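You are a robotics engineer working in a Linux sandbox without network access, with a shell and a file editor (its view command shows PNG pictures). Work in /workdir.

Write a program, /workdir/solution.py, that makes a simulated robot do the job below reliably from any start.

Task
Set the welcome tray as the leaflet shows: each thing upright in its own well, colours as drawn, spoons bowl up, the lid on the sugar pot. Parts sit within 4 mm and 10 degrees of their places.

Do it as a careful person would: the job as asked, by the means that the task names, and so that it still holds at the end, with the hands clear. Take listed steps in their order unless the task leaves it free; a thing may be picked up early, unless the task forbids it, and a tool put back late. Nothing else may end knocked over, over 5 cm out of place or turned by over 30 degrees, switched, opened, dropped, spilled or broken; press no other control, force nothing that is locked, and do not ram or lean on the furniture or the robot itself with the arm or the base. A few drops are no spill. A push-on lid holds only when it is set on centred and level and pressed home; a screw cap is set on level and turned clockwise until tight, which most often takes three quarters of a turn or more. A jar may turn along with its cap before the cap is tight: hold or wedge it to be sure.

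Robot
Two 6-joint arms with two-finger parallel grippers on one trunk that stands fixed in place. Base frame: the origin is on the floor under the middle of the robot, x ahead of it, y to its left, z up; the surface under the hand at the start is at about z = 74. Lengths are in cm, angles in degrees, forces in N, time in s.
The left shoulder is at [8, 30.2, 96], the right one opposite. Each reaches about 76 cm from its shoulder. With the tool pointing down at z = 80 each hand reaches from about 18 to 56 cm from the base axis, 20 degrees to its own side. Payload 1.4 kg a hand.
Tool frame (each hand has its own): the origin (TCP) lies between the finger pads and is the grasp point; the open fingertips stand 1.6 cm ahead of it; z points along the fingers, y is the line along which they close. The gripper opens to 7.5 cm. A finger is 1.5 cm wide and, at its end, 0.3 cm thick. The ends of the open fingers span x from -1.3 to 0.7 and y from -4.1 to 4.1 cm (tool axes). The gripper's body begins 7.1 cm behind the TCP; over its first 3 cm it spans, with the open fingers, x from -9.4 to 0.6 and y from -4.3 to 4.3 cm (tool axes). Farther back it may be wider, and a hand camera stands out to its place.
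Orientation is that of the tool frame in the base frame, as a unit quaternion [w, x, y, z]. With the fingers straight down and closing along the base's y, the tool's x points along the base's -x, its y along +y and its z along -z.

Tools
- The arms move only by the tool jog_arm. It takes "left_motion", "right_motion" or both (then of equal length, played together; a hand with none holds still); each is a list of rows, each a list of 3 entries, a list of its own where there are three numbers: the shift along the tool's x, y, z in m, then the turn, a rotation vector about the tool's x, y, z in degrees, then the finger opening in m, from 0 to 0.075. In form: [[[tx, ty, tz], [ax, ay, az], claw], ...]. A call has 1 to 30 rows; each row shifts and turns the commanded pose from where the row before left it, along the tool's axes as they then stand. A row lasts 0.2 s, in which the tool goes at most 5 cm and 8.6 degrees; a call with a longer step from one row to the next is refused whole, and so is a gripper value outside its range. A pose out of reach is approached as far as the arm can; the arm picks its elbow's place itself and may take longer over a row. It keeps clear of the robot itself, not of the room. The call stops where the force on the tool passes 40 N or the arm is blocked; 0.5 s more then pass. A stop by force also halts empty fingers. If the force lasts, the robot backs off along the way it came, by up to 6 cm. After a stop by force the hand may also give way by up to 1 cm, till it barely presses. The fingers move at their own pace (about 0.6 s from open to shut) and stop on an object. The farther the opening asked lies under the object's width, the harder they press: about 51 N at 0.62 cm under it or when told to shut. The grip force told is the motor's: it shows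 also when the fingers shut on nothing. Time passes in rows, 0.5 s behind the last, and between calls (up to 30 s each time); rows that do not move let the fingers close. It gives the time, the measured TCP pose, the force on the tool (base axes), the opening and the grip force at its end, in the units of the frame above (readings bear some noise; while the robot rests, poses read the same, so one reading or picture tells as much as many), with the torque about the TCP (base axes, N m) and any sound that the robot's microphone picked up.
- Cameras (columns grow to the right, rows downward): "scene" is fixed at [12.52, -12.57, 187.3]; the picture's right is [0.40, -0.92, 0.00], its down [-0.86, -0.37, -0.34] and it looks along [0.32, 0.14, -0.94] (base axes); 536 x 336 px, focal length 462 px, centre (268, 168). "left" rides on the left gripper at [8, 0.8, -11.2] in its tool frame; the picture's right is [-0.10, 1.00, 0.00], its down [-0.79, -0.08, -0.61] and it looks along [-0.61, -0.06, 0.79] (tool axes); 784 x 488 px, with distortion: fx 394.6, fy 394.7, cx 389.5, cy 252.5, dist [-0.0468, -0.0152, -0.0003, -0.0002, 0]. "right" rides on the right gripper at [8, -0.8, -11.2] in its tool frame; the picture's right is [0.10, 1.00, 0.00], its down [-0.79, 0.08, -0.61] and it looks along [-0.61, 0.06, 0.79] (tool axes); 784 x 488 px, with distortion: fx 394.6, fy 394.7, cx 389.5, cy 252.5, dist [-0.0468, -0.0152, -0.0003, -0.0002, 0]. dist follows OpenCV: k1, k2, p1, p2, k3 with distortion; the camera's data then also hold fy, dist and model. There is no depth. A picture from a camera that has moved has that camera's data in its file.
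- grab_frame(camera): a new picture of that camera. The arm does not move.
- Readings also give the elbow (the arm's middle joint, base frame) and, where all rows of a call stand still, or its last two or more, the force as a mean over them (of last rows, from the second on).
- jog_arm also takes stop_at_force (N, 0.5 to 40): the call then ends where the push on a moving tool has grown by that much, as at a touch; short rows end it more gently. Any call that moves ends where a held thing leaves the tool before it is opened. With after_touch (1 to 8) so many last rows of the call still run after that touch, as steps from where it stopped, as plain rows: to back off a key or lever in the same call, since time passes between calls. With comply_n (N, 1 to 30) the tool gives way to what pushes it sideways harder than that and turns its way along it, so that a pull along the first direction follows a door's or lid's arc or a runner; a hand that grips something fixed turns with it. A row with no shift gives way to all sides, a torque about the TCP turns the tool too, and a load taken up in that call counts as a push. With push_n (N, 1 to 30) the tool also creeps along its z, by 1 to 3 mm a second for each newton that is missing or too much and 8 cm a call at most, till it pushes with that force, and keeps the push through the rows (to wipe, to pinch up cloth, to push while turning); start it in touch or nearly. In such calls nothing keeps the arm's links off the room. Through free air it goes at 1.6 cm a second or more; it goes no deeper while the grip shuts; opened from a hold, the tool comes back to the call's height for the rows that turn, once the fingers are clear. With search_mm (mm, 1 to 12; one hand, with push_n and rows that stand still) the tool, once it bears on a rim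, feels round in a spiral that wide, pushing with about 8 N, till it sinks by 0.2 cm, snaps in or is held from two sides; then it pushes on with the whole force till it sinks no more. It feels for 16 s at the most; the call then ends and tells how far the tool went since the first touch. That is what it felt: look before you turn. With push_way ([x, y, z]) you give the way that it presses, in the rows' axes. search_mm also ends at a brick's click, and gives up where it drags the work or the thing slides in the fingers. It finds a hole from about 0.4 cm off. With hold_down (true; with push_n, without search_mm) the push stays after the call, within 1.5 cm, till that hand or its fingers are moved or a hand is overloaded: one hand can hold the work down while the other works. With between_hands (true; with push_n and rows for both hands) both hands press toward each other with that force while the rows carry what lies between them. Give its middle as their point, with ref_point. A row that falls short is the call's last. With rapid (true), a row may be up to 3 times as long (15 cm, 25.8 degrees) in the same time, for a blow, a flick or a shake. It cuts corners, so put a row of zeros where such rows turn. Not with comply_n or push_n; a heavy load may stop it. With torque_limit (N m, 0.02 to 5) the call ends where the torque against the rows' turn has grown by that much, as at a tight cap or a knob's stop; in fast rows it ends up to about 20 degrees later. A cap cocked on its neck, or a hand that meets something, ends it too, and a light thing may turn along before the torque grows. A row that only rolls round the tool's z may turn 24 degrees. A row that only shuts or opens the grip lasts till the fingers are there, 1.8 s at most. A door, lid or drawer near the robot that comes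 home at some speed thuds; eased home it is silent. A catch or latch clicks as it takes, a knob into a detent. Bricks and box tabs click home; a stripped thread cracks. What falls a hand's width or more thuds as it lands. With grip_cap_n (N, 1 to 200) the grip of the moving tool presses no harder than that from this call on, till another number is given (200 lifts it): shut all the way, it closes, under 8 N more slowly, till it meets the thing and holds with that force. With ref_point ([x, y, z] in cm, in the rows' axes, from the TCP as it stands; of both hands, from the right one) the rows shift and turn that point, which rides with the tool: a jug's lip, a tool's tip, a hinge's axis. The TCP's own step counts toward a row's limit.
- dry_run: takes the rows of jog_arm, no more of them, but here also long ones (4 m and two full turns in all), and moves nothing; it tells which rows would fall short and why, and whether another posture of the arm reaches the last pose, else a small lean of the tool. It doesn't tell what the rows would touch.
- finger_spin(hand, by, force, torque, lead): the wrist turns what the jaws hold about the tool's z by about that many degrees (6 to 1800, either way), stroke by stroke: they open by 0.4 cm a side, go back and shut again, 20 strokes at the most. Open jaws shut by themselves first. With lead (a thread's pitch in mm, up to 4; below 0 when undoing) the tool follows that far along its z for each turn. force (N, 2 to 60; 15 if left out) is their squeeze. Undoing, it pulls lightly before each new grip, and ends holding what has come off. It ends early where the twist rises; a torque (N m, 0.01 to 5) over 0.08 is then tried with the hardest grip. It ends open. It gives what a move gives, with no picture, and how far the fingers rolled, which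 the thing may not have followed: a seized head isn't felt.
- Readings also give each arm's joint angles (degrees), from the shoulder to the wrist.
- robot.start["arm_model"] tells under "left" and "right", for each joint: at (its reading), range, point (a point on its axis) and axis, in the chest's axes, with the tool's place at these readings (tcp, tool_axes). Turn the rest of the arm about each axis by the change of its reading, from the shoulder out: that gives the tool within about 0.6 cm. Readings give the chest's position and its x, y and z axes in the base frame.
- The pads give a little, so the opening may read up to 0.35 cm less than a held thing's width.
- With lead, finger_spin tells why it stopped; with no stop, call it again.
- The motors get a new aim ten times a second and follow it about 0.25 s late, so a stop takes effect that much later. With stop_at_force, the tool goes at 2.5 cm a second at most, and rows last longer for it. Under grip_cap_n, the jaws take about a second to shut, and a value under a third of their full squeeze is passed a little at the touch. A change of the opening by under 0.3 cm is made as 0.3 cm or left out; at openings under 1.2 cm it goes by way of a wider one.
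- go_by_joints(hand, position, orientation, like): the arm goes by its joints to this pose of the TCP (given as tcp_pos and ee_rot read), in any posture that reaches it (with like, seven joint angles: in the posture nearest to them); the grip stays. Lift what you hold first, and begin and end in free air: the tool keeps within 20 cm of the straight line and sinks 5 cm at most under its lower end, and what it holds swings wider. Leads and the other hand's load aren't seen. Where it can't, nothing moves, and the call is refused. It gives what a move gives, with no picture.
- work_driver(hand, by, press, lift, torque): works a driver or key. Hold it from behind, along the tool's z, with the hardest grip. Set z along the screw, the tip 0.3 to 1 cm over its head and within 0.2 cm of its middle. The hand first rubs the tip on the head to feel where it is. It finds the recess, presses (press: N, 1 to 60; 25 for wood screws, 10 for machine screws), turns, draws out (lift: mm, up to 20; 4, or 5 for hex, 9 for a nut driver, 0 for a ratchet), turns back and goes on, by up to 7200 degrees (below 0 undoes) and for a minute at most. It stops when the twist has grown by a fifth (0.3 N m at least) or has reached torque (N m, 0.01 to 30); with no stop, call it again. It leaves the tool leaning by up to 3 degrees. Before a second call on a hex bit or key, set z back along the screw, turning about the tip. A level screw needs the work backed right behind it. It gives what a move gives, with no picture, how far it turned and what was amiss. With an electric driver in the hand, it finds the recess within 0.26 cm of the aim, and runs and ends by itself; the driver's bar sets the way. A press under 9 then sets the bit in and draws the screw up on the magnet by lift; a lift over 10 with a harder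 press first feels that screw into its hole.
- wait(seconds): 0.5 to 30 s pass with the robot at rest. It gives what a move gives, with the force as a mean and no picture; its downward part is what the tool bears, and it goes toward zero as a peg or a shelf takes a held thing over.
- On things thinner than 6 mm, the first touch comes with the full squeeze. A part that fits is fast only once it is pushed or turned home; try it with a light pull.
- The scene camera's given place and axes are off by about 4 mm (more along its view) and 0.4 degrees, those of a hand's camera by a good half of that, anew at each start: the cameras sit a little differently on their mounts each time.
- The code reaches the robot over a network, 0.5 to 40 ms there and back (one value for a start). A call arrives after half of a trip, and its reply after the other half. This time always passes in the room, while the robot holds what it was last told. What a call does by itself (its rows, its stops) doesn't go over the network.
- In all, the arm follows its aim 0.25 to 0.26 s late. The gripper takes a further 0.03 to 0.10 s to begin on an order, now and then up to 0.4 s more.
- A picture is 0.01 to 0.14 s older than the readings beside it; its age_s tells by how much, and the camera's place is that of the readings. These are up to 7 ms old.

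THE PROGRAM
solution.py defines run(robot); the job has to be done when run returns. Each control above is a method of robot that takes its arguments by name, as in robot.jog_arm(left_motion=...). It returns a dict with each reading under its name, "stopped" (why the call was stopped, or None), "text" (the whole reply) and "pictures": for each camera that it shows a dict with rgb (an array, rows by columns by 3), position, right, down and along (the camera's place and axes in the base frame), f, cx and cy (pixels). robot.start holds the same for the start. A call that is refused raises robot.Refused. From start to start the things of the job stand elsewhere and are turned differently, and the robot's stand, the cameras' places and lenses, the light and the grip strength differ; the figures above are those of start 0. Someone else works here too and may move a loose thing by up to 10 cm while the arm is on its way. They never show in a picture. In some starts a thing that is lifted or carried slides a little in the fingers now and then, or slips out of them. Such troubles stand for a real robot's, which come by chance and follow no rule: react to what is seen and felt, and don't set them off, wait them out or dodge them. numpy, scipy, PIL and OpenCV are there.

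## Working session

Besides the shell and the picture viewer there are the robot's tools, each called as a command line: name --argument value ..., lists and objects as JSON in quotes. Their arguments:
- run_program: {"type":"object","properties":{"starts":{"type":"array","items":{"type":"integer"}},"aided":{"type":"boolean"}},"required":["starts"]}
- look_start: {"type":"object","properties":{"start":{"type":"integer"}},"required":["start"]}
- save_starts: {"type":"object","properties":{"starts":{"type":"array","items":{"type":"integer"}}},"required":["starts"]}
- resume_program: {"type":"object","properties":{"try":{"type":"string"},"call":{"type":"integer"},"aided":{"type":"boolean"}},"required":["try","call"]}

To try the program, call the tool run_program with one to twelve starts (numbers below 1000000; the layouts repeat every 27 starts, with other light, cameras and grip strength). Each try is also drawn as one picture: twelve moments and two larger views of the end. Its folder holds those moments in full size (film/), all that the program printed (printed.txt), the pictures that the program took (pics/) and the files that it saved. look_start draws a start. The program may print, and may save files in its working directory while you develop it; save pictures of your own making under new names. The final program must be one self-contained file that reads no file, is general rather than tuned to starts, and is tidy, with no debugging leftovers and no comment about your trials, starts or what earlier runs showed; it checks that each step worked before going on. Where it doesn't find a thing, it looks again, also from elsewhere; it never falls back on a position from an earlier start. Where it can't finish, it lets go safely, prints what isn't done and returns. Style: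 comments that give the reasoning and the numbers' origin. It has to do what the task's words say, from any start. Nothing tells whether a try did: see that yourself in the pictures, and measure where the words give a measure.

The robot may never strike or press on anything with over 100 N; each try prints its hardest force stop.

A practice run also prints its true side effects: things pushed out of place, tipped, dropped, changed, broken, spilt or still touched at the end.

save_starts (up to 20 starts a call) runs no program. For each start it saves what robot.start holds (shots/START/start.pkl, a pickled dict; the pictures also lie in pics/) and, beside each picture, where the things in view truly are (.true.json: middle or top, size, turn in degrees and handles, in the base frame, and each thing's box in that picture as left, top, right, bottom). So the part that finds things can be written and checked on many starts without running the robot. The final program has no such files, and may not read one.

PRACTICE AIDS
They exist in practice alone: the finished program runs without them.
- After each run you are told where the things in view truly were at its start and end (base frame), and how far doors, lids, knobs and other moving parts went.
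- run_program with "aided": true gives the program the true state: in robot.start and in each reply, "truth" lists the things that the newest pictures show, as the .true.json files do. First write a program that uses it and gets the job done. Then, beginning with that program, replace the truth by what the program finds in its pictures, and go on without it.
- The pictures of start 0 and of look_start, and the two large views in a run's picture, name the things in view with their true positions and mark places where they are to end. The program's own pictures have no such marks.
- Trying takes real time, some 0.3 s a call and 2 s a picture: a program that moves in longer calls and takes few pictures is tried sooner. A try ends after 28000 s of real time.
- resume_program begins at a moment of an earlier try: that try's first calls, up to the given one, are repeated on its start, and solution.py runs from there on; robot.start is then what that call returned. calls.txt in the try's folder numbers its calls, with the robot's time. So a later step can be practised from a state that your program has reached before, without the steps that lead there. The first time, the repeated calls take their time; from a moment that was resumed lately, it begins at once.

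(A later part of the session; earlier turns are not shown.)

```bash
cd /workdir; ls; ls tries 2>/dev/null | tail -20; wc -l src/*; cd dev; cat sm.py; cat res.sh; cat spy.py
```

```text
data
dev
mont.py
pics
runs
shots
solution.py
src
start0
   197 src/10_geometry.py
   179 src/20_world.py
    80 src/22_colours.py
   103 src/25_kinds.py
   245 src/30_camera.py
   347 src/40_things.py
   400 src/50_arm.py
   225 src/55_plan.py
   675 src/60_job.py
  2451 total
# one line per step ; -q: only steps with something odd
import sys,re,glob
def rd(r): return r if '/' in r else '/workdir/runs/'+r if 'start' in r else sorted(glob.glob(f'/workdir/runs/*_start{r}'))[-1]
quiet='-q' in sys.argv
for r in [a for a in sys.argv[1:] if a!='-q']:
    t=open(rd(r)+'/log.txt').read();print('##',rd(r).split('/')[-1],t.strip().split('\n')[-1])
    B=re.split(r'\n(?= *\d+ ===== )',t)
    for l in B[0].split('\n'):
        if re.search('PRINT|Error|SEARCHED|RECONS',l): print(l)
    for b in B[1:]:
        L=b.split('\n');o=[L[0].replace('===== ','').split(' cpu')[0].strip()+':'];st=0;odd=False;last=''
        for i,l in enumerate(L[1:]):
            if 'PICK' in l:
                m=re.search(r'PICK (.*) (left|right).*lean (\S+) w(\S+)',l);o.append(('' if m[1] in o[0] else f'({m[1]})')+f'{m[2][0].upper()}{m[3]}w{m[4]}')
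            elif ' stir' in l: st+=1
            elif ' PUT' in l: st=0;o.append('>'+re.search(r'lean (\S+)',l)[1]+('' if re.search(r'\] (1\.\d|0\.\d) lean',l) else 'spot'))
            elif ' DOWN' in l:
                o.append('*'*st+('' if 'True' in l else l.split()[2]));odd|=st>1 or 'True' not in l;st=0
                c=[x for x in L[i+1:i+9] if 'confirm' in x];last=c[0] if c else ''
            elif 'SLID' in l: o.append('slid');odd=True
            elif 'PRINT' in l: o.append('*'*st+'!'+l.split('PRINT')[1].split(':',1)[-1]+';');st=0;odd|='tray is set' not in l
            elif 'RECONS' in l: o.append('~'+l.split('RECONSIDERED')[1]+';');odd=True
            elif 'REFUSED' in l: o.append('r')
            elif 'SEARCHED' in l: o.append('S'+l.split('missing')[1].replace(' []',''))
            elif 'Error' in l or 'ABORT' in l: o.append(l);odd=True
        if last: o.append(re.sub(r'\[[^\]]*\] ?(?=err)','',re.split(r'(?=True|False|None)',last)[1]).replace('  ',' '));odd|='True' not in last
        if odd or not quiet: print(' '.join(x for x in o if x))
# res.sh RUN N [again] [budget]: build for resume
python build.py rec spy ${5:-xc}; echo "_RES='/workdir/runs/$1/job_$2.pk';_AGAIN=${3:-1};_CB=${4:-200}" >> ../solution.py
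# ---- dev logging
import traceback as _tb
np.set_printoptions(precision=2,suppress=True,linewidth=200)
_NAME={'blue tea carton':'blue tea','green tea carton':'green tea','yellow tea carton':'yellow tea','shortbread packet':'shortbread','small milk bottle':'milk','mini red jam jar':'red jam','mini orange jam jar':'orange jam','mini purple jam jar':'purple jam','gold coffee capsule':'gold capsule','teal coffee capsule':'teal capsule','blue rimmed cup':'cup','coffee spoon':'spoon','green sugar pot':'pot','sugar pot lid':'lid','welcome card':'card'}
class _G: f=None; R=None; J=None; o=None; pic=0; al=[]; troubles=0; budget=2200; maxtr=14
class _Abort(BaseException): pass
def _log(*a): _print(f'{_G.R.n:4d}',*a,file=_G.f,flush=True)
_print=print
def print(*a,**k):
    _log('PRINT',*a); _G.troubles+=1
    if str(a[0]).startswith(('Not done','The tray')): _print(*a,**k)
def _wrap(cls,name,after=None,before=None):
    f=getattr(cls,name)
    def g(self,*a,**k):
        b=before(self,*a,**k) if before else None
        r=f(self,*a,**k)
        if after: after(self,r,b,*a,**k)
        return r
    setattr(cls,name,g)
def _truth(th):
    T=_G.R.truth
    if not T: return ''
    if _G.o is None:
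        sp=[t for t in _G.R.start['truth'] if t['name']=='coffee spoon']
        if not sp: return ''
        s=max(sp,key=lambda t:t['centre'][1])
        _G.o=np.array([round((s['centre'][0]-2.4)/5)*5+2.4-9.55+.3,round((s['centre'][1]+.2)/5)*5-.2+23.0-.27,0])
    c=[t for t in T if _NAME.get(t['name'])==th.name]
    if not c: return ''
    p=th.centre+(1.05*th.pose[:3,0] if th.name=='cup' else 0)
    t=min(c,key=lambda t:np.linalg.norm(t['centre']-_G.o-p))
    return f"err{p-(t['centre']-_G.o)} tilt {angle_between(th.pose[:3,2],Z):.0f}/{t['tilt']}"
_align=align
def align(view,guess,doubt,blockers,tries=1):
    r=_align(view,guess,doubt,blockers,tries); _G.al.append(f'{r[1]}/{r[2]:.2f} d{np.linalg.norm(between(guess,view.pose)[:3]):.2f},{np.linalg.norm(between(guess,view.pose)[3:]):.2f}'); return r
def _snap(view=None):
    _G.R.note('state',pic=_G.pic,pose=None if view is None else view.pose,things=[(t.name,t.pose,t.seat) for t in _G.J.things],extra=None if view is None else dict(free=np.packbits(view.free),wf=np.packbits(view.with_fingers),arms={a.name:dict(tool=a.tool,width=a.width,hold=a.hold,load=_G.J.things.index(a.load) if a.load in _G.J.things else None,parked=a.parked,mat=a.mat_rgb) for a in _G.J.arms},base=_G.J.base,o=_G.o))
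def _a_look(arm,v,b,*a):
    _G.pic+=1; v.pic=_G.pic; _log('  pic',_G.pic,arm.name,*_G.al); _snap(v)
_wrap(Arm,'look',_a_look,lambda *a:_G.al.clear())
_wrap(Arm,'glide',lambda arm,r,b,t,*a,**k:_log('   glide',b,'miss',between(t,arm.tool)[:3],f'{np.linalg.norm(between(t,arm.tool)[3:]):.1f}',(arm.tool@arm.hold)[:3,3] if arm.load else ''),lambda arm,t,*a,**k:between(arm.tool,t)[:3])
_wrap(Arm,'stir',lambda arm,r,b,x:_log('   stir',x,(arm.tool@arm.hold)[:3,3]))
_wrap(Arm,'shut',lambda arm,r,b,*f:_log('  shut',f,arm.width,arm.reply[arm.name+'_finger_force']))
_wrap(Arm,'allows',lambda arm,r,b,p:None if r else _log('  REFUSED',arm.name,p[-1],arm.pose_at(p[-1])[:3,3]))
_wrap(Arm,'find_fingers',lambda arm,r,b,v:_log('mount',arm.mount[:3,3]-arm.given_mount[:3,3],arm.calibration.state[:24]))
_examine=examine
def examine(*a,**k):
    _G.seen=_examine(*a,**k); return _G.seen
_reconsider=reconsider
def reconsider(t,*a):
    r=_G.seen=_reconsider(t,*a)
    f=lambda t:f"s{t.share:.2f} c{t.colour:.2f} t{angle_between(t.pose[:3,2],Z):.0f} h{np.degrees(np.arctan2(t.pose[1,2],t.pose[0,2])):.0f}"
    if r is not t and angle_between(t.pose[:3,2],r.pose[:3,2])>20: _log('  RECONSIDERED',t.name,f(t),'->',f(r))
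    return r
def _a_conf(J,r,b,th,views):
    s=_G.seen
    if s: _log('  confirm',th.name,r,th.seat or '',f'c{s.colour:.2f} s{s.share:.2f} d{np.linalg.norm(s.centre-b):.2f}',th.centre if th.seat else '',_truth(th)); _snap()
def _b_conf(J,th,v):
    _G.seen=None; return th.centre
_wrap(Job,'confirm',_a_conf,_b_conf)
def _a_load(J,r,b,arm,**k):
    m=shift(*arm.load.kind.middle); _log('  load','SLID' if r else '',f's{arm.load.share:.2f} w{arm.width} dh',between(b@m,arm.hold@m),'foot',arm.load.pose[:3,3],_truth(arm.load)); _snap()
_wrap(Job,'check_load',_a_load,lambda J,arm,**k:arm.hold)
_lean=lambda T:np.degrees(np.arctan2(-T[2,0],-T[2,2]))
_wrap(Job,'approach',None,lambda J,arm,th,pose,g:_log('PICK',th.name,arm.name,th.centre,f"lean {_lean(pose@g['tool']):.0f} w{g['width']} site",apply(g['tool'],np.array([-.2,0,.6])),arm.solve(pose@g['tool']).round()))
_wrap(Job,'set_down',lambda J,r,b,arm,t,d:_log(' DOWN',r,(arm.tool@arm.hold)[:3,3]-t[:3,3]),lambda J,arm,t,d:_log(' PUT',t[:3,3],d,f'lean {_lean(t@inv(arm.hold)):.0f}',arm.solve(t@inv(arm.hold)).round()))
def _check(*a):
    if _G.R.n>_G.budget or _G.troubles>_G.maxtr: raise _Abort()
_wrap(Job,'fulfil',None,lambda J,s:None if J.placed(s) else _log('=====',s,f'cpu {_tm.process_time():.0f}'))
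_wrap(Job,'advance',None,_check)
_wrap(Job,'search',lambda J,r,b:(_log('SEARCHED, missing',J.missing),_snap()),lambda J:(_check(),_log('SEARCH',J.missing)))
_wrap(Job,'survey',lambda J,r,b:([_log(' found',t.name,t.seat or '',t.centre,f"c{t.colour:.2f} s{t.share:.2f}",_truth(t)) for t in J.things],_snap()))
_wrap(Job,'__init__',lambda J,*a:setattr(_G,'J',J))
_run=run
def run(robot):
    _G.R=Rec(robot); _G.f=open('log.txt','w')
    if globals().get('_RES'):
        p=_pk.load(open(_RES.rsplit('/',1)[0]+'/log.pkl','rb'))[2]['pictures']
        _G.R.start={**robot.start,'pictures':{k:{**v,'rgb':cv2.imdecode(v['rgb'],1)} for k,v in p.items()}}
    try: _run(_G.R)
    except _Abort: _log('ABORT'); _print('aborted')
    except Exception: _log(_tb.format_exc()); _print('Error')
    _log('END',f'cpu {_tm.process_time():.0f}')
_wrap(Job,'slot_in',lambda J,r,b,arm,s,t:_log(' DOWN',r,(arm.tool@arm.hold)[:3,3]-SEATS[s][0][:3,3]),lambda J,arm,s,t:_log(' PUT',SEATS[s][0][:3,3],SEATS[s][1],f'lean {t:.0f}',arm.solve(askew(s,t)@inv(arm.hold)).round()))

def _a_wit(J,r,b,arm):
    c=apply(arm.tool@arm.hold,arm.load.kind.middle);e=[c-(a.tool@a.mount)[:3,3] for a in (arm,arm.other)]
    _log('  witness','NONE' if arm.other.parked else f'dist {np.linalg.norm(e[1]):.0f} angle {angle_between(*e):.0f} slant {angle_between(e[1],-Z):.0f}',f'cpu {_tm.process_time()-b:.1f}')
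_wrap(Job,'call_witness',_a_wit,lambda *a:_tm.process_time())
# ---- saved states for resume_program
_AF=('play','read','aim','dragged','width','opening','given_mount','mount','mat_rgb','parked','foot_in_base')
def _save(J,step):
    _pk.dump(dict(step=step,n=_G.R.n,pic=_G.pic,o=_G.o,base=J.base,rng=J.rng,last=J.last_seen,things=[(t.name,t.pose,t.seat,t.doubted) for t in J.things],
        arms=[(dict(a.calibration.__dict__),{k:getattr(a,k) for k in _AF},a.lens.__dict__) for a in J.arms]),open(f'job_{_G.R.n}.pk','wb'))
_wrap(Job,'fulfil',None,lambda J,s:None if J.placed(s) else _save(J,s))
def _restore(J,path):
    S=_pk.load(open(path,'rb')); _G.R.n,_G.pic,_G.o=S['n'],S['pic'],S['o']; J.base,J.rng,J.last_seen=S['base'],S['rng'],S['last']
    for n,p,s,d in S['things']:
        J.things.append(Thing(n,p,s)); J.things[-1].doubted=d
    for a,(c,f,l) in zip(J.arms,S['arms']):
        a.calibration.__dict__.update(c); a.__dict__.update(f); a.lens.__dict__.update(l); a.reply=_G.R.start
    return S['step']
```

```bash
cd /workdir; cat src/60_job.py | sed -n 1,520p
```

```text
# ------------------------------------------------------------------------------------- the job

PRESS = 0.5             # how far the aim leads when setting down: about 2.5 N


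class Job:
    def __init__(self, robot):
        self.robot, self.rng = robot, np.random.default_rng(0)
        self.base = shift(-48, 12)          # the middle of where the tray may stand, till it is found
        self.arms = [Arm(robot, name, self.base) for name in ("right", "left")]
        self.arms[0].other, self.arms[1].other = self.arms[::-1]
        self.things = []
        self.last_seen = None               # where a thing went missing, till it has been looked for

    # ---- what is known

    @property
    def missing(self):
        names = [sort_of(step) for step in STEPS]
        for thing in self.things:
            names.remove(thing.name)
        return names

    @property
    def undone(self):
        return [step for step in STEPS if not self.placed(step)]

    def placed(self, step):
        """The thing that fulfils a step.  A cup's well is round, so its handle needs a check of its own."""
        return next((t for t in self.things if t.seat == step and (t.name != "cup" or angle_between(t.pose[:3, 0], -X) < 9)), None)

    def at_rest(self, *without):
        return [t for t in self.things if t not in without and all(t is not arm.load for arm in self.arms)]

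    def blockers(self, *without):
        platform = (block(*PLATFORM[:2], (80, PLATFORM[2])), self.base, 0.5)
        return FIXED + [platform] + [b for thing in self.at_rest(*without) for b in thing.blockers()]

    def room(self, *without, blind=False):
        """What the hands must keep clear of.  `blind` allows for the tallest thing at any spot."""
        prisms = [prism(*PLATFORM[:2], PLATFORM[2] + 1.5, self.base), prism(*MAT, MAT_Z), prism(*TRAY, TRAY_Z),
                  prism(*RACK, RACK_Z), prism(*CLOTHS)]
        prisms += [p for thing in self.at_rest(*without) for p in thing.prisms()]
        return Obstacles(prisms + [prism(*TABLE, 87.0)] * blind)

    def lose(self, thing):
        self.things.remove(thing)
        self.last_seen = thing.centre

    # ---- travelling

    def go(self, arm, joints, room):
        path = route(arm, arm.joints, joints, room, arm.balls())
        if path is None or not arm.allows(path):
            return False
        arm.follow(path)
        return True

    def park(self, arm):
        """Off to the arm's own side, out of the other's way and of the pictures; if the other bars the way, it goes first."""
        for mover, column in itertools.product((arm, arm.other, arm), ([50, 27, 27, 80, 0, 0], [60, 32, 30, 70, 0, 0])):
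            if not (arm.parked or mover.parked):
                joints = from_column(column) * (SIDE[mover.name], 1, 1, 1, 1, 1)
                mover.parked = self.go(mover, joints, self.room(blind=bool(self.missing)))
        if not arm.parked:
            raise Trouble(f"the {arm.name} arm finds no way to its side")

    # ---- looking

    def perches(self, arm, count):
        """Random postures high over everything, and the camera's poses in them."""
        column = self.rng.uniform([-85, 14, 14, 55, -40, -112], [35, 51, 36, 120, 40, 112], (4 * count, 6))
        joints = from_column(column * (SIDE[arm.name], 1, 1, 1, 1, 1))
        joints = joints[arm.slack(joints) > 3]
        joints = joints[self.room(blind=True).clearance(arm.pose_at(joints), hand_balls(FULLY_OPEN)[::3]) > 1.9][:count]
        return joints, arm.pose_at(joints) @ arm.mount

    def outlooks(self, arm, points):
        """Postures to look from, their cameras' places, and how well each shows each point."""
        joints, cameras = self.perches(arm, 1200)
        rays = points - cameras[:, None, :3, 3]
        free = arm.lens.free_mask(arm.mount, FULLY_OPEN, margin=22)
        quality = lookup(free, arm.lens.project(rays @ cameras[:, :3, :3])).astype(float)
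        # Far and flat views count for less, and those over the platform's edge for nothing.
        quality *= np.minimum(36 / np.linalg.norm(rays, axis=-1), 1) ** 2 * np.clip((62 - angle_between(rays, -Z)) / 22, 0, 1)
        crossing = apply(inv(self.base), points + rays / rays[..., 2:] * (PLATFORM[2] - points[:, 2:]))
        return joints, cameras[:, :3, 3], quality * (crossing[..., 0] > PLATFORM[0][1] + 1)

    def perch(self, arm, joints, merit):
        """Goes to the posture of most merit that can be reached; gives its number, or None."""
        arm.opening = FULLY_OPEN
        return next((k for k in np.argsort(-merit)[:40] if merit[k] > 0 and self.go(arm, joints[k], self.room(blind=True))), None)

    def look_from(self, arm, joints, merit):
        k = self.perch(arm, joints, merit)
        if k is None:
            raise Trouble(f"the {arm.name} arm finds no way to look")
        return k, arm.look(self.blockers())

    def calibrate(self, arm):
        """Views of the whole tray from very different postures bring out the joints' errors."""
        joints, _, quality = self.outlooks(arm, grid(np.arange(-10.0, 11, 2.5), np.arange(-17.5, 18, 2.5), [TRAY_Z]))
        shows, views = quality.mean(1), []
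        apart = np.full(len(joints), 150.0)
        while arm.calibration.sightings < 4:
            if len(views) == 12:
                raise Trouble(f"the {arm.name} camera does not make out the tray")
            k, view = self.look_from(arm, joints, shows ** 2 * apart)
            apart = np.minimum(apart, np.linalg.norm((joints - joints[k]) * (1, 1, 1, 1, 1.5, 0.5), axis=1))
            views.append(view)
        return views

    def cover(self, arm, points, need, most):
        """Looks till each point has been seen as often as `need` says, which it counts down."""
        joints, eyes, quality = self.outlooks(arm, points)
        views = []
        while len(views) < most:
            gain = np.minimum(quality, need).sum(1)
            if gain.max() < 0.012 * len(points):
                break
            self.park(arm.other)
            k, view = self.look_from(arm, joints, gain / (1 + abs(joints - arm.joints).max(1) / 400))
            need -= np.minimum(quality[k], need)
            quality *= np.clip(np.linalg.norm(eyes - eyes[k], axis=1) / 12, 0, 1)[:, None]
            views.append(view)
        return views

    def watch(self, centre, radius, most):
        """Views of a round part of the table from several sides; the nearer arm takes the first ones."""
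        points = grid(*[np.arange(low, high, 2.5) for low, high in TABLE], [TRAY_Z])
        distance = np.linalg.norm(points[:, :2] - centre[:2], axis=1)
        points = points[distance < distance.min() + radius]
        need, views = np.full(len(points), 2.5), []
        for arm in sorted(self.arms, key=lambda a: np.linalg.norm(a.calibration.foot[:2, 3] - centre[:2])):
            if need.mean() > 0.6:
                views += self.cover(arm, points, need, most)
        return views

    def locate_tray(self):
        """Finds the tray in the scene camera's picture; if need be with the arms out of the way."""
        picture = self.robot.start["pictures"]["scene"]
        for _ in range(3):
            base = find_tray(picture)
            if base is not None:
                self.base = base
                for arm in self.arms:
                    arm.calibration = Calibration(base @ arm.foot_in_base)
                return
            for arm in self.arms:
                self.park(arm)
            picture = self.robot.grab_frame(camera="scene")["pictures"]["scene"]
        raise Trouble("the tray is not in sight")

    def survey(self):
        """Calibrates both arms and finds all the things."""
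        points = grid(*[np.arange(low, high, 3) for low, high in TABLE], [TRAY_Z])
        points = points[~inside(points, TRAY, -1) & (points[:, 0] < MAT[0][1] + 1)]
        views = []
        for arm in self.arms:
            self.park(arm.other)
            own = points[points[:, 1] * SIDE[arm.name] > -3]
            new = self.calibrate(arm) + self.cover(arm, own, np.full(len(own), 2.0), 9)
            arm.find_fingers(new)
            for view in new:
                arm.realign(view, self.blockers())
            views += new
        self.things = [Thing(sort_of(slot), SEATS[slot][0], slot) for slot in SLOTS]
        for thing in self.at_rest():
            self.confirm(thing, views)
        self.things += find_things(self.missing, views, self.things, self.rng)
        if self.missing:
            self.search()

    def search(self):
        """Looks for the missing things: round the spot where one went missing, then everywhere."""
        areas = [(self.last_seen, 15, 4)] * (self.last_seen is not None) + [(np.zeros(2), 100, 9)]
        views = []
        for area in areas:
            views += self.watch(*area)
            for thing in self.at_rest():
                if not thing.seat:
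                    self.confirm(thing, views)
            self.things += find_things(self.missing, views, self.things, self.rng)
            self.last_seen = None
            if not self.missing:
                return

    def confirm(self, thing, views):
        """Measures a thing anew.  True if it is there, False if it is gone, None if the views can't tell."""
        under = self.placed("pot") if thing.seat == "lid" else None
        others = [b for other in self.at_rest(thing, under) if np.linalg.norm(other.centre - thing.centre) < 25 for b in other.blockers()]
        views = best_views([view.without(others) for view in views], thing.centre, 0.7 * thing.kind.size, 4)
        if not views:
            return None
        blockers = self.blockers(thing)
        seen = reconsider(examine(thing.name, thing.pose, views, blockers, 0.7, known=True), views, blockers)
        # Glossy things mirror their surroundings, so a good outline is enough; a fair one needs the colours too.
        if seen.share + max(seen.colour, seen.colour / 4) > 0.6 and seen.share > 0.3:
            thing.pose, thing.seat = seen.pose, seen.seat
            return True
        if seen.share + seen.colour < (0.1 if thing.seat else 0.35) and seen.shown > 0.3 * thing.kind.size ** 2:
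            self.lose(thing)
            return False
        return None

    def review(self, thing, views):
        """Whether a thing is seen where the hand is going; raises Trouble if it or a neighbour is gone."""
        near = [other for other in self.at_rest(thing) if not other.seat and np.linalg.norm(other.centre - thing.centre) < 12]
        found = {other: self.confirm(other, views) for other in [thing] + near}
        for other, there in found.items():
            if there is False:
                raise Trouble(f"the {other.name} is not where it was")
        return found[thing]

    def call_witness(self, arm):
        """Brings the other arm's camera to where it sees the held thing from a second side, if it can.

        The hand's own camera rides with the thing, so it tells little about its distance and its swivel.
        """
        other = arm.other
        other.opening = FULLY_OPEN
        points = apply(arm.tool @ arm.hold, arm.load.kind.points[:30])
        centre = points.mean(0)
        joints, cameras = self.perches(other, 6000)
        free = other.lens.free_mask(other.mount, FULLY_OPEN, margin=15)

        def framed(spots):
            return lookup(free, other.lens.project((spots - cameras[:, None, :3, 3]) @ cameras[:, :3, :3])).mean(1)

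        # The thing has to be in the picture now and once it is down, and so should be some landmarks.
        rays = centre - cameras[:, :3, 3]
        parallax = np.linalg.norm(np.cross(unit(rays), unit(centre - (arm.tool @ arm.mount)[:3, 3])), axis=1)
        area = np.maximum(-unit(rays) @ (arm.tool @ arm.hold)[:3, :3] @ arm.load.kind.areas.T, 0).sum(1)
        merit = (framed(np.r_[points, points - 3.5 * Z]) ** 8 * np.clip(framed(LANDMARKS[::20, :3]), 0.05, 0.3) * area
                 * (parallax / np.maximum(np.linalg.norm(rays, axis=1), 25)) ** 2)
        merit[np.argsort(-merit)[500:]] = 0
        # The working arm needs room to rise, too.
        work = np.array([arm.raised(arm.joints, height) for height in (-4, 0, 4, 8)])
        busy, likely = np.vstack([arm.bulk(q) for q in work[1::2]]), np.nonzero(merit)[0]
        blockers = arm.fingers() + [b for b in self.blockers() if b[2] > 0.2 or np.linalg.norm(b[1][:2, 3] - centre[:2]) < 14]
        for k, gap in zip(likely, other.apart(joints[likely], work)):
            eye = cameras[k, :3, 3]
            hidden = (np.linalg.norm(np.cross(busy[:, None, :3] - eye, unit(points - eye)), axis=-1) < busy[:, 3:]).any(0)
            for solid, pose, grow in blockers if gap > 3 else ():
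                hidden |= solid.hides(pose, eye, points, grow)
            merit[k] *= (gap > 3) * max(0.8 - hidden.mean(), 0) ** 2
        self.perch(other, joints, merit)

    def look_on(self):
        """Views by the arms that are at work."""
        return [arm.look(self.blockers()) for arm in self.arms if not arm.parked]

    def view_load(self, arm):
        """Views in which the fingers are not masked out, and all that may hide the thing between them."""
        views = [view.without([]) for view in self.look_on()]
        for view in views:
            view.free = view.with_fingers
        return views, self.blockers() + arm.fingers() + arm.other.fingers()

    def check_load(self, arm):
        """Looks, and measures how the thing lies between the fingers; gives whether it has slid."""
        views, blockers = self.view_load(arm)
        thing, tool, before = arm.load, arm.tool, arm.hold
        axes = np.kron(np.eye(2), tool[:3, :3])

        def fit(hold, slide, swivel):
            """The pads fix the thing across them; it may slide between them and swivel about their axis."""
            carry = lever(apply(tool @ hold, thing.kind.middle) - apply(tool, PAD)) @ axes
            doubt = carry @ spread((slide, 0.05, slide), (1, swivel, 1)) @ carry.T
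            pose, _, share = fit_outline(thing.kind, tool @ hold, doubt, views, blockers, 0.5)
            return share, inv(tool) @ pose

        # The outline is easily mistaken for an edge inside it: that of a bright top, or the card's printed border.
        sideways, upward, inertia = ((0, -0.4, 0.4), (0, -0.4, 0.4, -0.8), 0) if thing.name == "card" else ([0], (0, 0.4, -0.4), 0.15)
        moves = grid([0], sideways, upward)
        fits = [fit(before @ shift(*move), *((0.2, 3) if len(views) > 1 else (0.04, 0.5))) for move in moves]
        thing.share, hold = max(fits, key=lambda result: result[0] + inertia * (result is fits[0]))
        if thing.share < 0.8:
            x, z, swivel = grid(np.arange(-1.5, 1.6, 0.5), np.arange(-1.5, 1.6, 0.5), np.arange(-42, 43, 7)).T
            holds = shift(PAD[0] + x, 0, PAD[2] + z) @ turn(Y, swivel) @ shift(*-PAD) @ before
            likeliest = holds[np.argsort(-support(thing.kind, tool @ holds, views, 200)[0])[:4]]
            # A squat round thing may also have been mistaken end for end.
            middle = shift(*apply(before, thing.kind.middle))
            flipped = [middle @ turn(Y, 180) @ inv(middle) @ before] * (thing.kind.symmetry == 0)
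            share, slid = max((fit(start, 0.4, 6) for start in [before, *likeliest, *flipped]), key=lambda result: result[0])
            if share > max(thing.share + 0.3 / len(views), 0.5):
                thing.share, hold = share, slid
        if thing.share > 0.3:
            arm.hold = hold
        thing.pose = tool @ arm.hold
        change = between(shift(*-PAD) @ before, shift(*-PAD) @ arm.hold)
        return np.linalg.norm(change[:3]) > 0.7 or np.linalg.norm(change[3:]) > 6

    # ---- handling

    def plans(self, step, tried):
        """Plans for a step, the cheapest first; after them plans that clear a neighbour out of the way."""
        goal = SEATS[step][0].copy()
        if step == "lid":
            goal[:2, 3] = (goal[:2, 3] + self.placed("pot").pose[:2, 3]) / 2
        things = [t for t in self.things if t.name == sort_of(step) and not (t.seat in STEPS and t.seat != step)]
        in_the_well = [t for t in self.at_rest(self.placed("pot")) if np.linalg.norm(t.centre[:2] - goal[:2, 3]) < 3 and t.seat in (None, step)]
        if any(t in things for t in in_the_well):
            things = [t for t in things if t in in_the_well]
        elif in_the_well:
            yield self.clearing(in_the_well[0], in_the_well[0], tried)
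        yield from sorted((Plan(t, [goal], step, self.arms, self.room(t), tried) for t in things), key=lambda plan: plan.cost)
        for thing in things:
            near = sorted((t for t in self.at_rest(thing) if t.kind.stands and np.linalg.norm(t.centre - thing.centre) < 14),
                          key=lambda t: np.linalg.norm(t.centre - thing.centre) + 6 * bool(t.seat))[:5]
            for group in [[other] for other in near] + [near]:
                if np.isfinite(Plan(thing, [goal], step, self.arms, self.room(thing, *group), tried).cost):
                    yield from (self.clearing(other, thing, tried) for other in group)

    def clearing(self, other, thing, tried):
        """A plan that stands another thing well away from one that it hinders."""
        spots = [pose for pose in resting_places(other, self.room()) if pose[2, 2] > 0.9 and np.linalg.norm(pose[:3, 3] - thing.centre) > 13]
        return Plan(other, spots[:40], None, self.arms, self.room(other), tried)

    def first_move(self, plan):
        """The rows of the plan's best first move whose ends the arm is really allowed to reach, if any."""
        for _ in range(25):
            if not np.isfinite(plan.cost):
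                break
            take, leave = plan.first_move()
            arm = self.arms[take["arm"]]
            self.park(arm.other)
            for row in (take, leave):
                over = arm.raised(row["joints"], 6)
                path = route(arm, arm.joints, over, plan.room, hand_balls(plan.grips["span"][take["grip"]] + TAKE))
                if path is None or not arm.allows(np.vstack([path, np.linspace(over, row["joints"], 4)])):
                    plan.forbid(row)
                    break
            else:
                return take, leave
        return None

    def widest(self, tool, thing, least):
        """An opening for the fingers round a thing: up to 1 cm more than the least, where there is room."""
        openings = np.minimum(least + np.array([0, 0.35, 0.7, 1.0]), FULLY_OPEN)
        gaps = self.room(thing).clearance(np.array([tool] * 4), hand_balls(openings))
        return openings[gaps >= np.minimum((openings - least) / 2 + 0.4, gaps[0])].max()

    def approach(self, arm, thing, pose, grip):
        """Brings the open hand over a thing, measuring it on the way; gives the tool's pose for the grip."""
        tool, before = pose @ grip["tool"], thing.pose
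        arm.opening = self.widest(tool, thing, grip["span"] + TAKE)
        clear = headroom(tool, thing, 0.9)
        # The first look is from above the tallest thing, in case one has been moved here.
        views = []
        for height in (max(MAT_Z + 9 - tool[2, 3], clear) + 3, clear):
            if not self.go(arm, arm.raised(arm.solve(tool), height), self.room()):
                raise Trouble(f"no way to the {thing.name}")
            views.append(arm.look(self.blockers()))
            # The card is seen edge-on from here; its slot tells more than the picture.
            if thing.name == "card" and thing.seat:
                continue
            seen = self.review(thing, views)
            tool = thing.pose @ inv(before) @ pose @ grip["tool"]
            gap = self.room(thing).clearance(tool[None], hand_balls(grip["span"] + TAKE))[0]
            if arm.slack(arm.solve(tool)) < 0 or gap < 0.02 or np.linalg.norm(between(before, thing.pose)[3:]) > 15:
                raise Trouble(f"the {thing.name} needs another grip")
            if not (seen or thing.seat or thing.doubted or height > clear):
                thing.doubted = True
                self.confirm(thing, self.watch(thing.centre, 6, 3))
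                raise Trouble(f"the {thing.name} had to be looked at from elsewhere")
        return tool

    def pick(self, arm, thing, tool, grip):
        """Grips a thing and lifts it off."""
        up, clear = way_up(tool), headroom(tool, thing, 0.6)
        arm.opening = self.widest(tool, thing, grip["span"] + TAKE)
        for height in (clear, min(clear - 0.3, 0.8), 0):
            arm.glide(shift(*height * up) @ tool)
        for allowed in (0.12, 0.25, 0.4):
            if np.linalg.norm(between(tool, arm.tool)[:3]) > allowed:
                arm.glide(tool)
        if np.linalg.norm(between(tool, arm.tool)[:3]) > 0.6:
            self.lose(thing)
            raise Trouble(f"the fingers met something at the {thing.name}")
        gripping = arm.tool
        arm.shut(SQUEEZE * (2 if thing.name == "spoon" else 1))
        # The pads give by up to 0.35 cm; a card that stands askew between them keeps them apart.
        if not max(grip["width"] - 0.6, 0.04) < arm.width < grip["width"] + (0.9 if thing.name == "card" else 0.35):
            self.lose(thing)
            raise Trouble(f"the fingers shut at {arm.width:.1f} cm on the {thing.name}")
        # The fingers have centred the thing and squared it with their pads; the hand sinks a little while they shut.
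        planned = inv(grip["tool"])
        found = inv(gripping if thing.name == "card" else arm.tool) @ tool @ planned
        arm.hold = nudge(planned, between(planned, found) * (1, 0, 1, 0, 1, 0))
        arm.load, arm.gripped, thing.seat, thing.doubted = thing, grip["width"], None, False
        if thing.name == "card":
            self.draw_out(arm, gripping)
        else:
            arm.glide(shift(z=3) @ arm.tool, touching=True)

    @staticmethod
    def draw_out(arm, tool):
        """Lifts the card out of its slot, from where the tool stood before the fingers shut.

        Slanting fingers wring the card, and they and the pull draw its top toward the robot, as the
        wrist is soft.  That jams it in the slot; so the wrist leans outward till the card comes.
        Once free, it snaps into line with the pads, and a capped grip follows at once by only a
        millimetre for each 10 N.
        """
        if arm.width > 0.24:
            arm.shut(min(10 + 100 * (arm.width - 0.12), 50))
        lead, pull = 0.0, 0.8
        while (risen := arm.tool[2, 3] - tool[2, 3]) < 2.4:
            if pull > 5:
                raise Trouble("the card is stuck in its slot")
            arm.glide(swung(shift(z=risen + pull) @ tool, lead), touching=True)
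            if arm.tool[2, 3] - tool[2, 3] < risen + 0.25:
                # Some 14 degrees behind its aim, the wrist counts as blocked.
                lead, pull = min(lead + 2.5, 10), pull + (0.4 if lead == 10 else 0.05)
        arm.shut(2 * SQUEEZE)

    def set_down(self, arm, target, depth):
        """Lowers the held thing to a pose that lies `depth` below a rim.

        True if it got there, False if it doesn't go in, None if it has slid in the fingers.
        """
        def off():
            return (arm.tool @ arm.hold)[:3, 3] - target[:3, 3]

        def bring(height, touching=False):
            arm.glide(shift(z=height) @ target @ inv(arm.hold), 0.6, touching)

        def sink():
            """Goes down till the thing stalls, most gently at the rim and the floor; true if at the floor."""
            for _ in range(8):
                height = off()[2]
                bring(height - PRESS * (1 if min(height, abs(height - depth)) < 0.5 else 2), touching=True)
                if off()[2] > height - 0.15:
                    break
            return off()[2] < (depth / 2 if depth else 0.9)

        for attempt in range(5):
            if self.check_load(arm):
                return None
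            for height in (1, 0.5, 0.25) if depth else (1,):
                bring(depth + height)
            bring(depth - PRESS, touching=True)
            down = sink()
            if depth and not down:
                arm.stir(0.35 + 0.05 * attempt)
                down = sink()
            if down and not depth:
                return True
            if down:
                self.check_load(arm)
                if np.linalg.norm(np.maximum(off(), (-np.inf, -np.inf, 0))) < 0.45 and angle_between((arm.tool @ arm.hold)[:3, 2], Z) < 8:
                    return True
            arm.glide(shift(z=depth + 1.8 - off()[2]) @ arm.tool, touching=True)
        return False

    def slot_in(self, arm, seat, tilt):
        """Brings the card into a slot, where the tool has that tilt in the end; answers as set_down does.

        The card leans with the tool, and one corner of its foot is the lowest.  That corner is
        pushed across the slot like a chisel, so that it digs in, and then along to the slot's end.
        The fingers open to a fork and push the card's top upright; it sinks by its own weight.
        """
        (home, depth), card, side = SEATS[seat], arm.load, SIDE[arm.name]
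        corner = np.array([-0.1, 4.5 * side, 0])
        end = apply(home, corner * Y) + depth * Z
        # Leaning by three quarters of the tilt, the card needs no more reach than upright.
        attitude = turn(X, -6 * side) @ turn(Y, -0.75 * tilt) @ shift(*-corner)

        def bring(across, along, height, swing=0.0, touching=True):
            arm.glide(swung(shift(*end + (across, along * side, height)) @ attitude @ inv(arm.hold), swing), 0.3, touching)

        def off():
            return (apply(arm.tool @ arm.hold, corner) - end) * (1, side, 1)

        def press(across, along):
            """Presses the corner down till it stalls; gives its height."""
            for _ in range(4):
                height = off()[2]
                bring(across, along, min(height, 0) - 0.6)
                if off()[2] > height - 0.2:
                    break
            return off()[2]

        def catch():
            """Lands the corner behind the slot and drags it across; true once it is in and at the slot's end."""
            for height in (0.8, 0.4):
                bring(0.35, -0.4, height, touching=False)
            top, start = press(0.35, -0.4), off()[0]
            # The wrist is so soft that the corner slides only when the hand has gone well ahead.
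            for ahead in np.arange(-0.4, 2.3, 0.2):
                bring(start - ahead, -0.4, top - 0.2, swing=-3)
                if press(min(off()[0], start), -0.4) < top - 0.17 or off()[0] < -0.5:
                    break
            across, _, height = off()
            bring(across - 0.2, 2, height - 0.2)
            if off()[1] > 1 or press(across, 0.2) > top - 0.17:
                return False
            self.check_load(arm)
            return abs(off()[0] + 0.1) < 0.27 and off()[1] > -0.2

        for attempt in range(8):
            bring(0.35, -0.4, 1.5, touching=False)
            if self.check_load(arm):
                return None
            if not catch():
                arm.glide(shift(z=1.5 - off()[2]) @ arm.tool, touching=True)
                continue
            arm.relax()
            # The fingers go a little deeper over the card, however far it has slid out of them.
            arm.hold = arm.hold @ shift(z=apply(inv(arm.hold), FINGER[0, 0] * Z)[2] - CARD_PINCH + 1.1)
            arm.open(1.2)
            arm.glide(shift(z=1) @ askew(seat, 0.875 * tilt, 0.375 * tilt) @ inv(arm.hold), 0.5)
            # If it doesn't sink, 3.4 cm of the card stand askew between the fingers.
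            arm.open(max(0.6 + 3.4 * np.tan(np.radians(tilt)), 1.5))
            for lean, height in ((0, 0.4), (-4, 0.1), (0, 0)):
                arm.glide(shift(z=height) @ askew(seat, tilt, lean) @ inv(arm.hold), 0.5)
            card.pose, card.seat = home, seat
```

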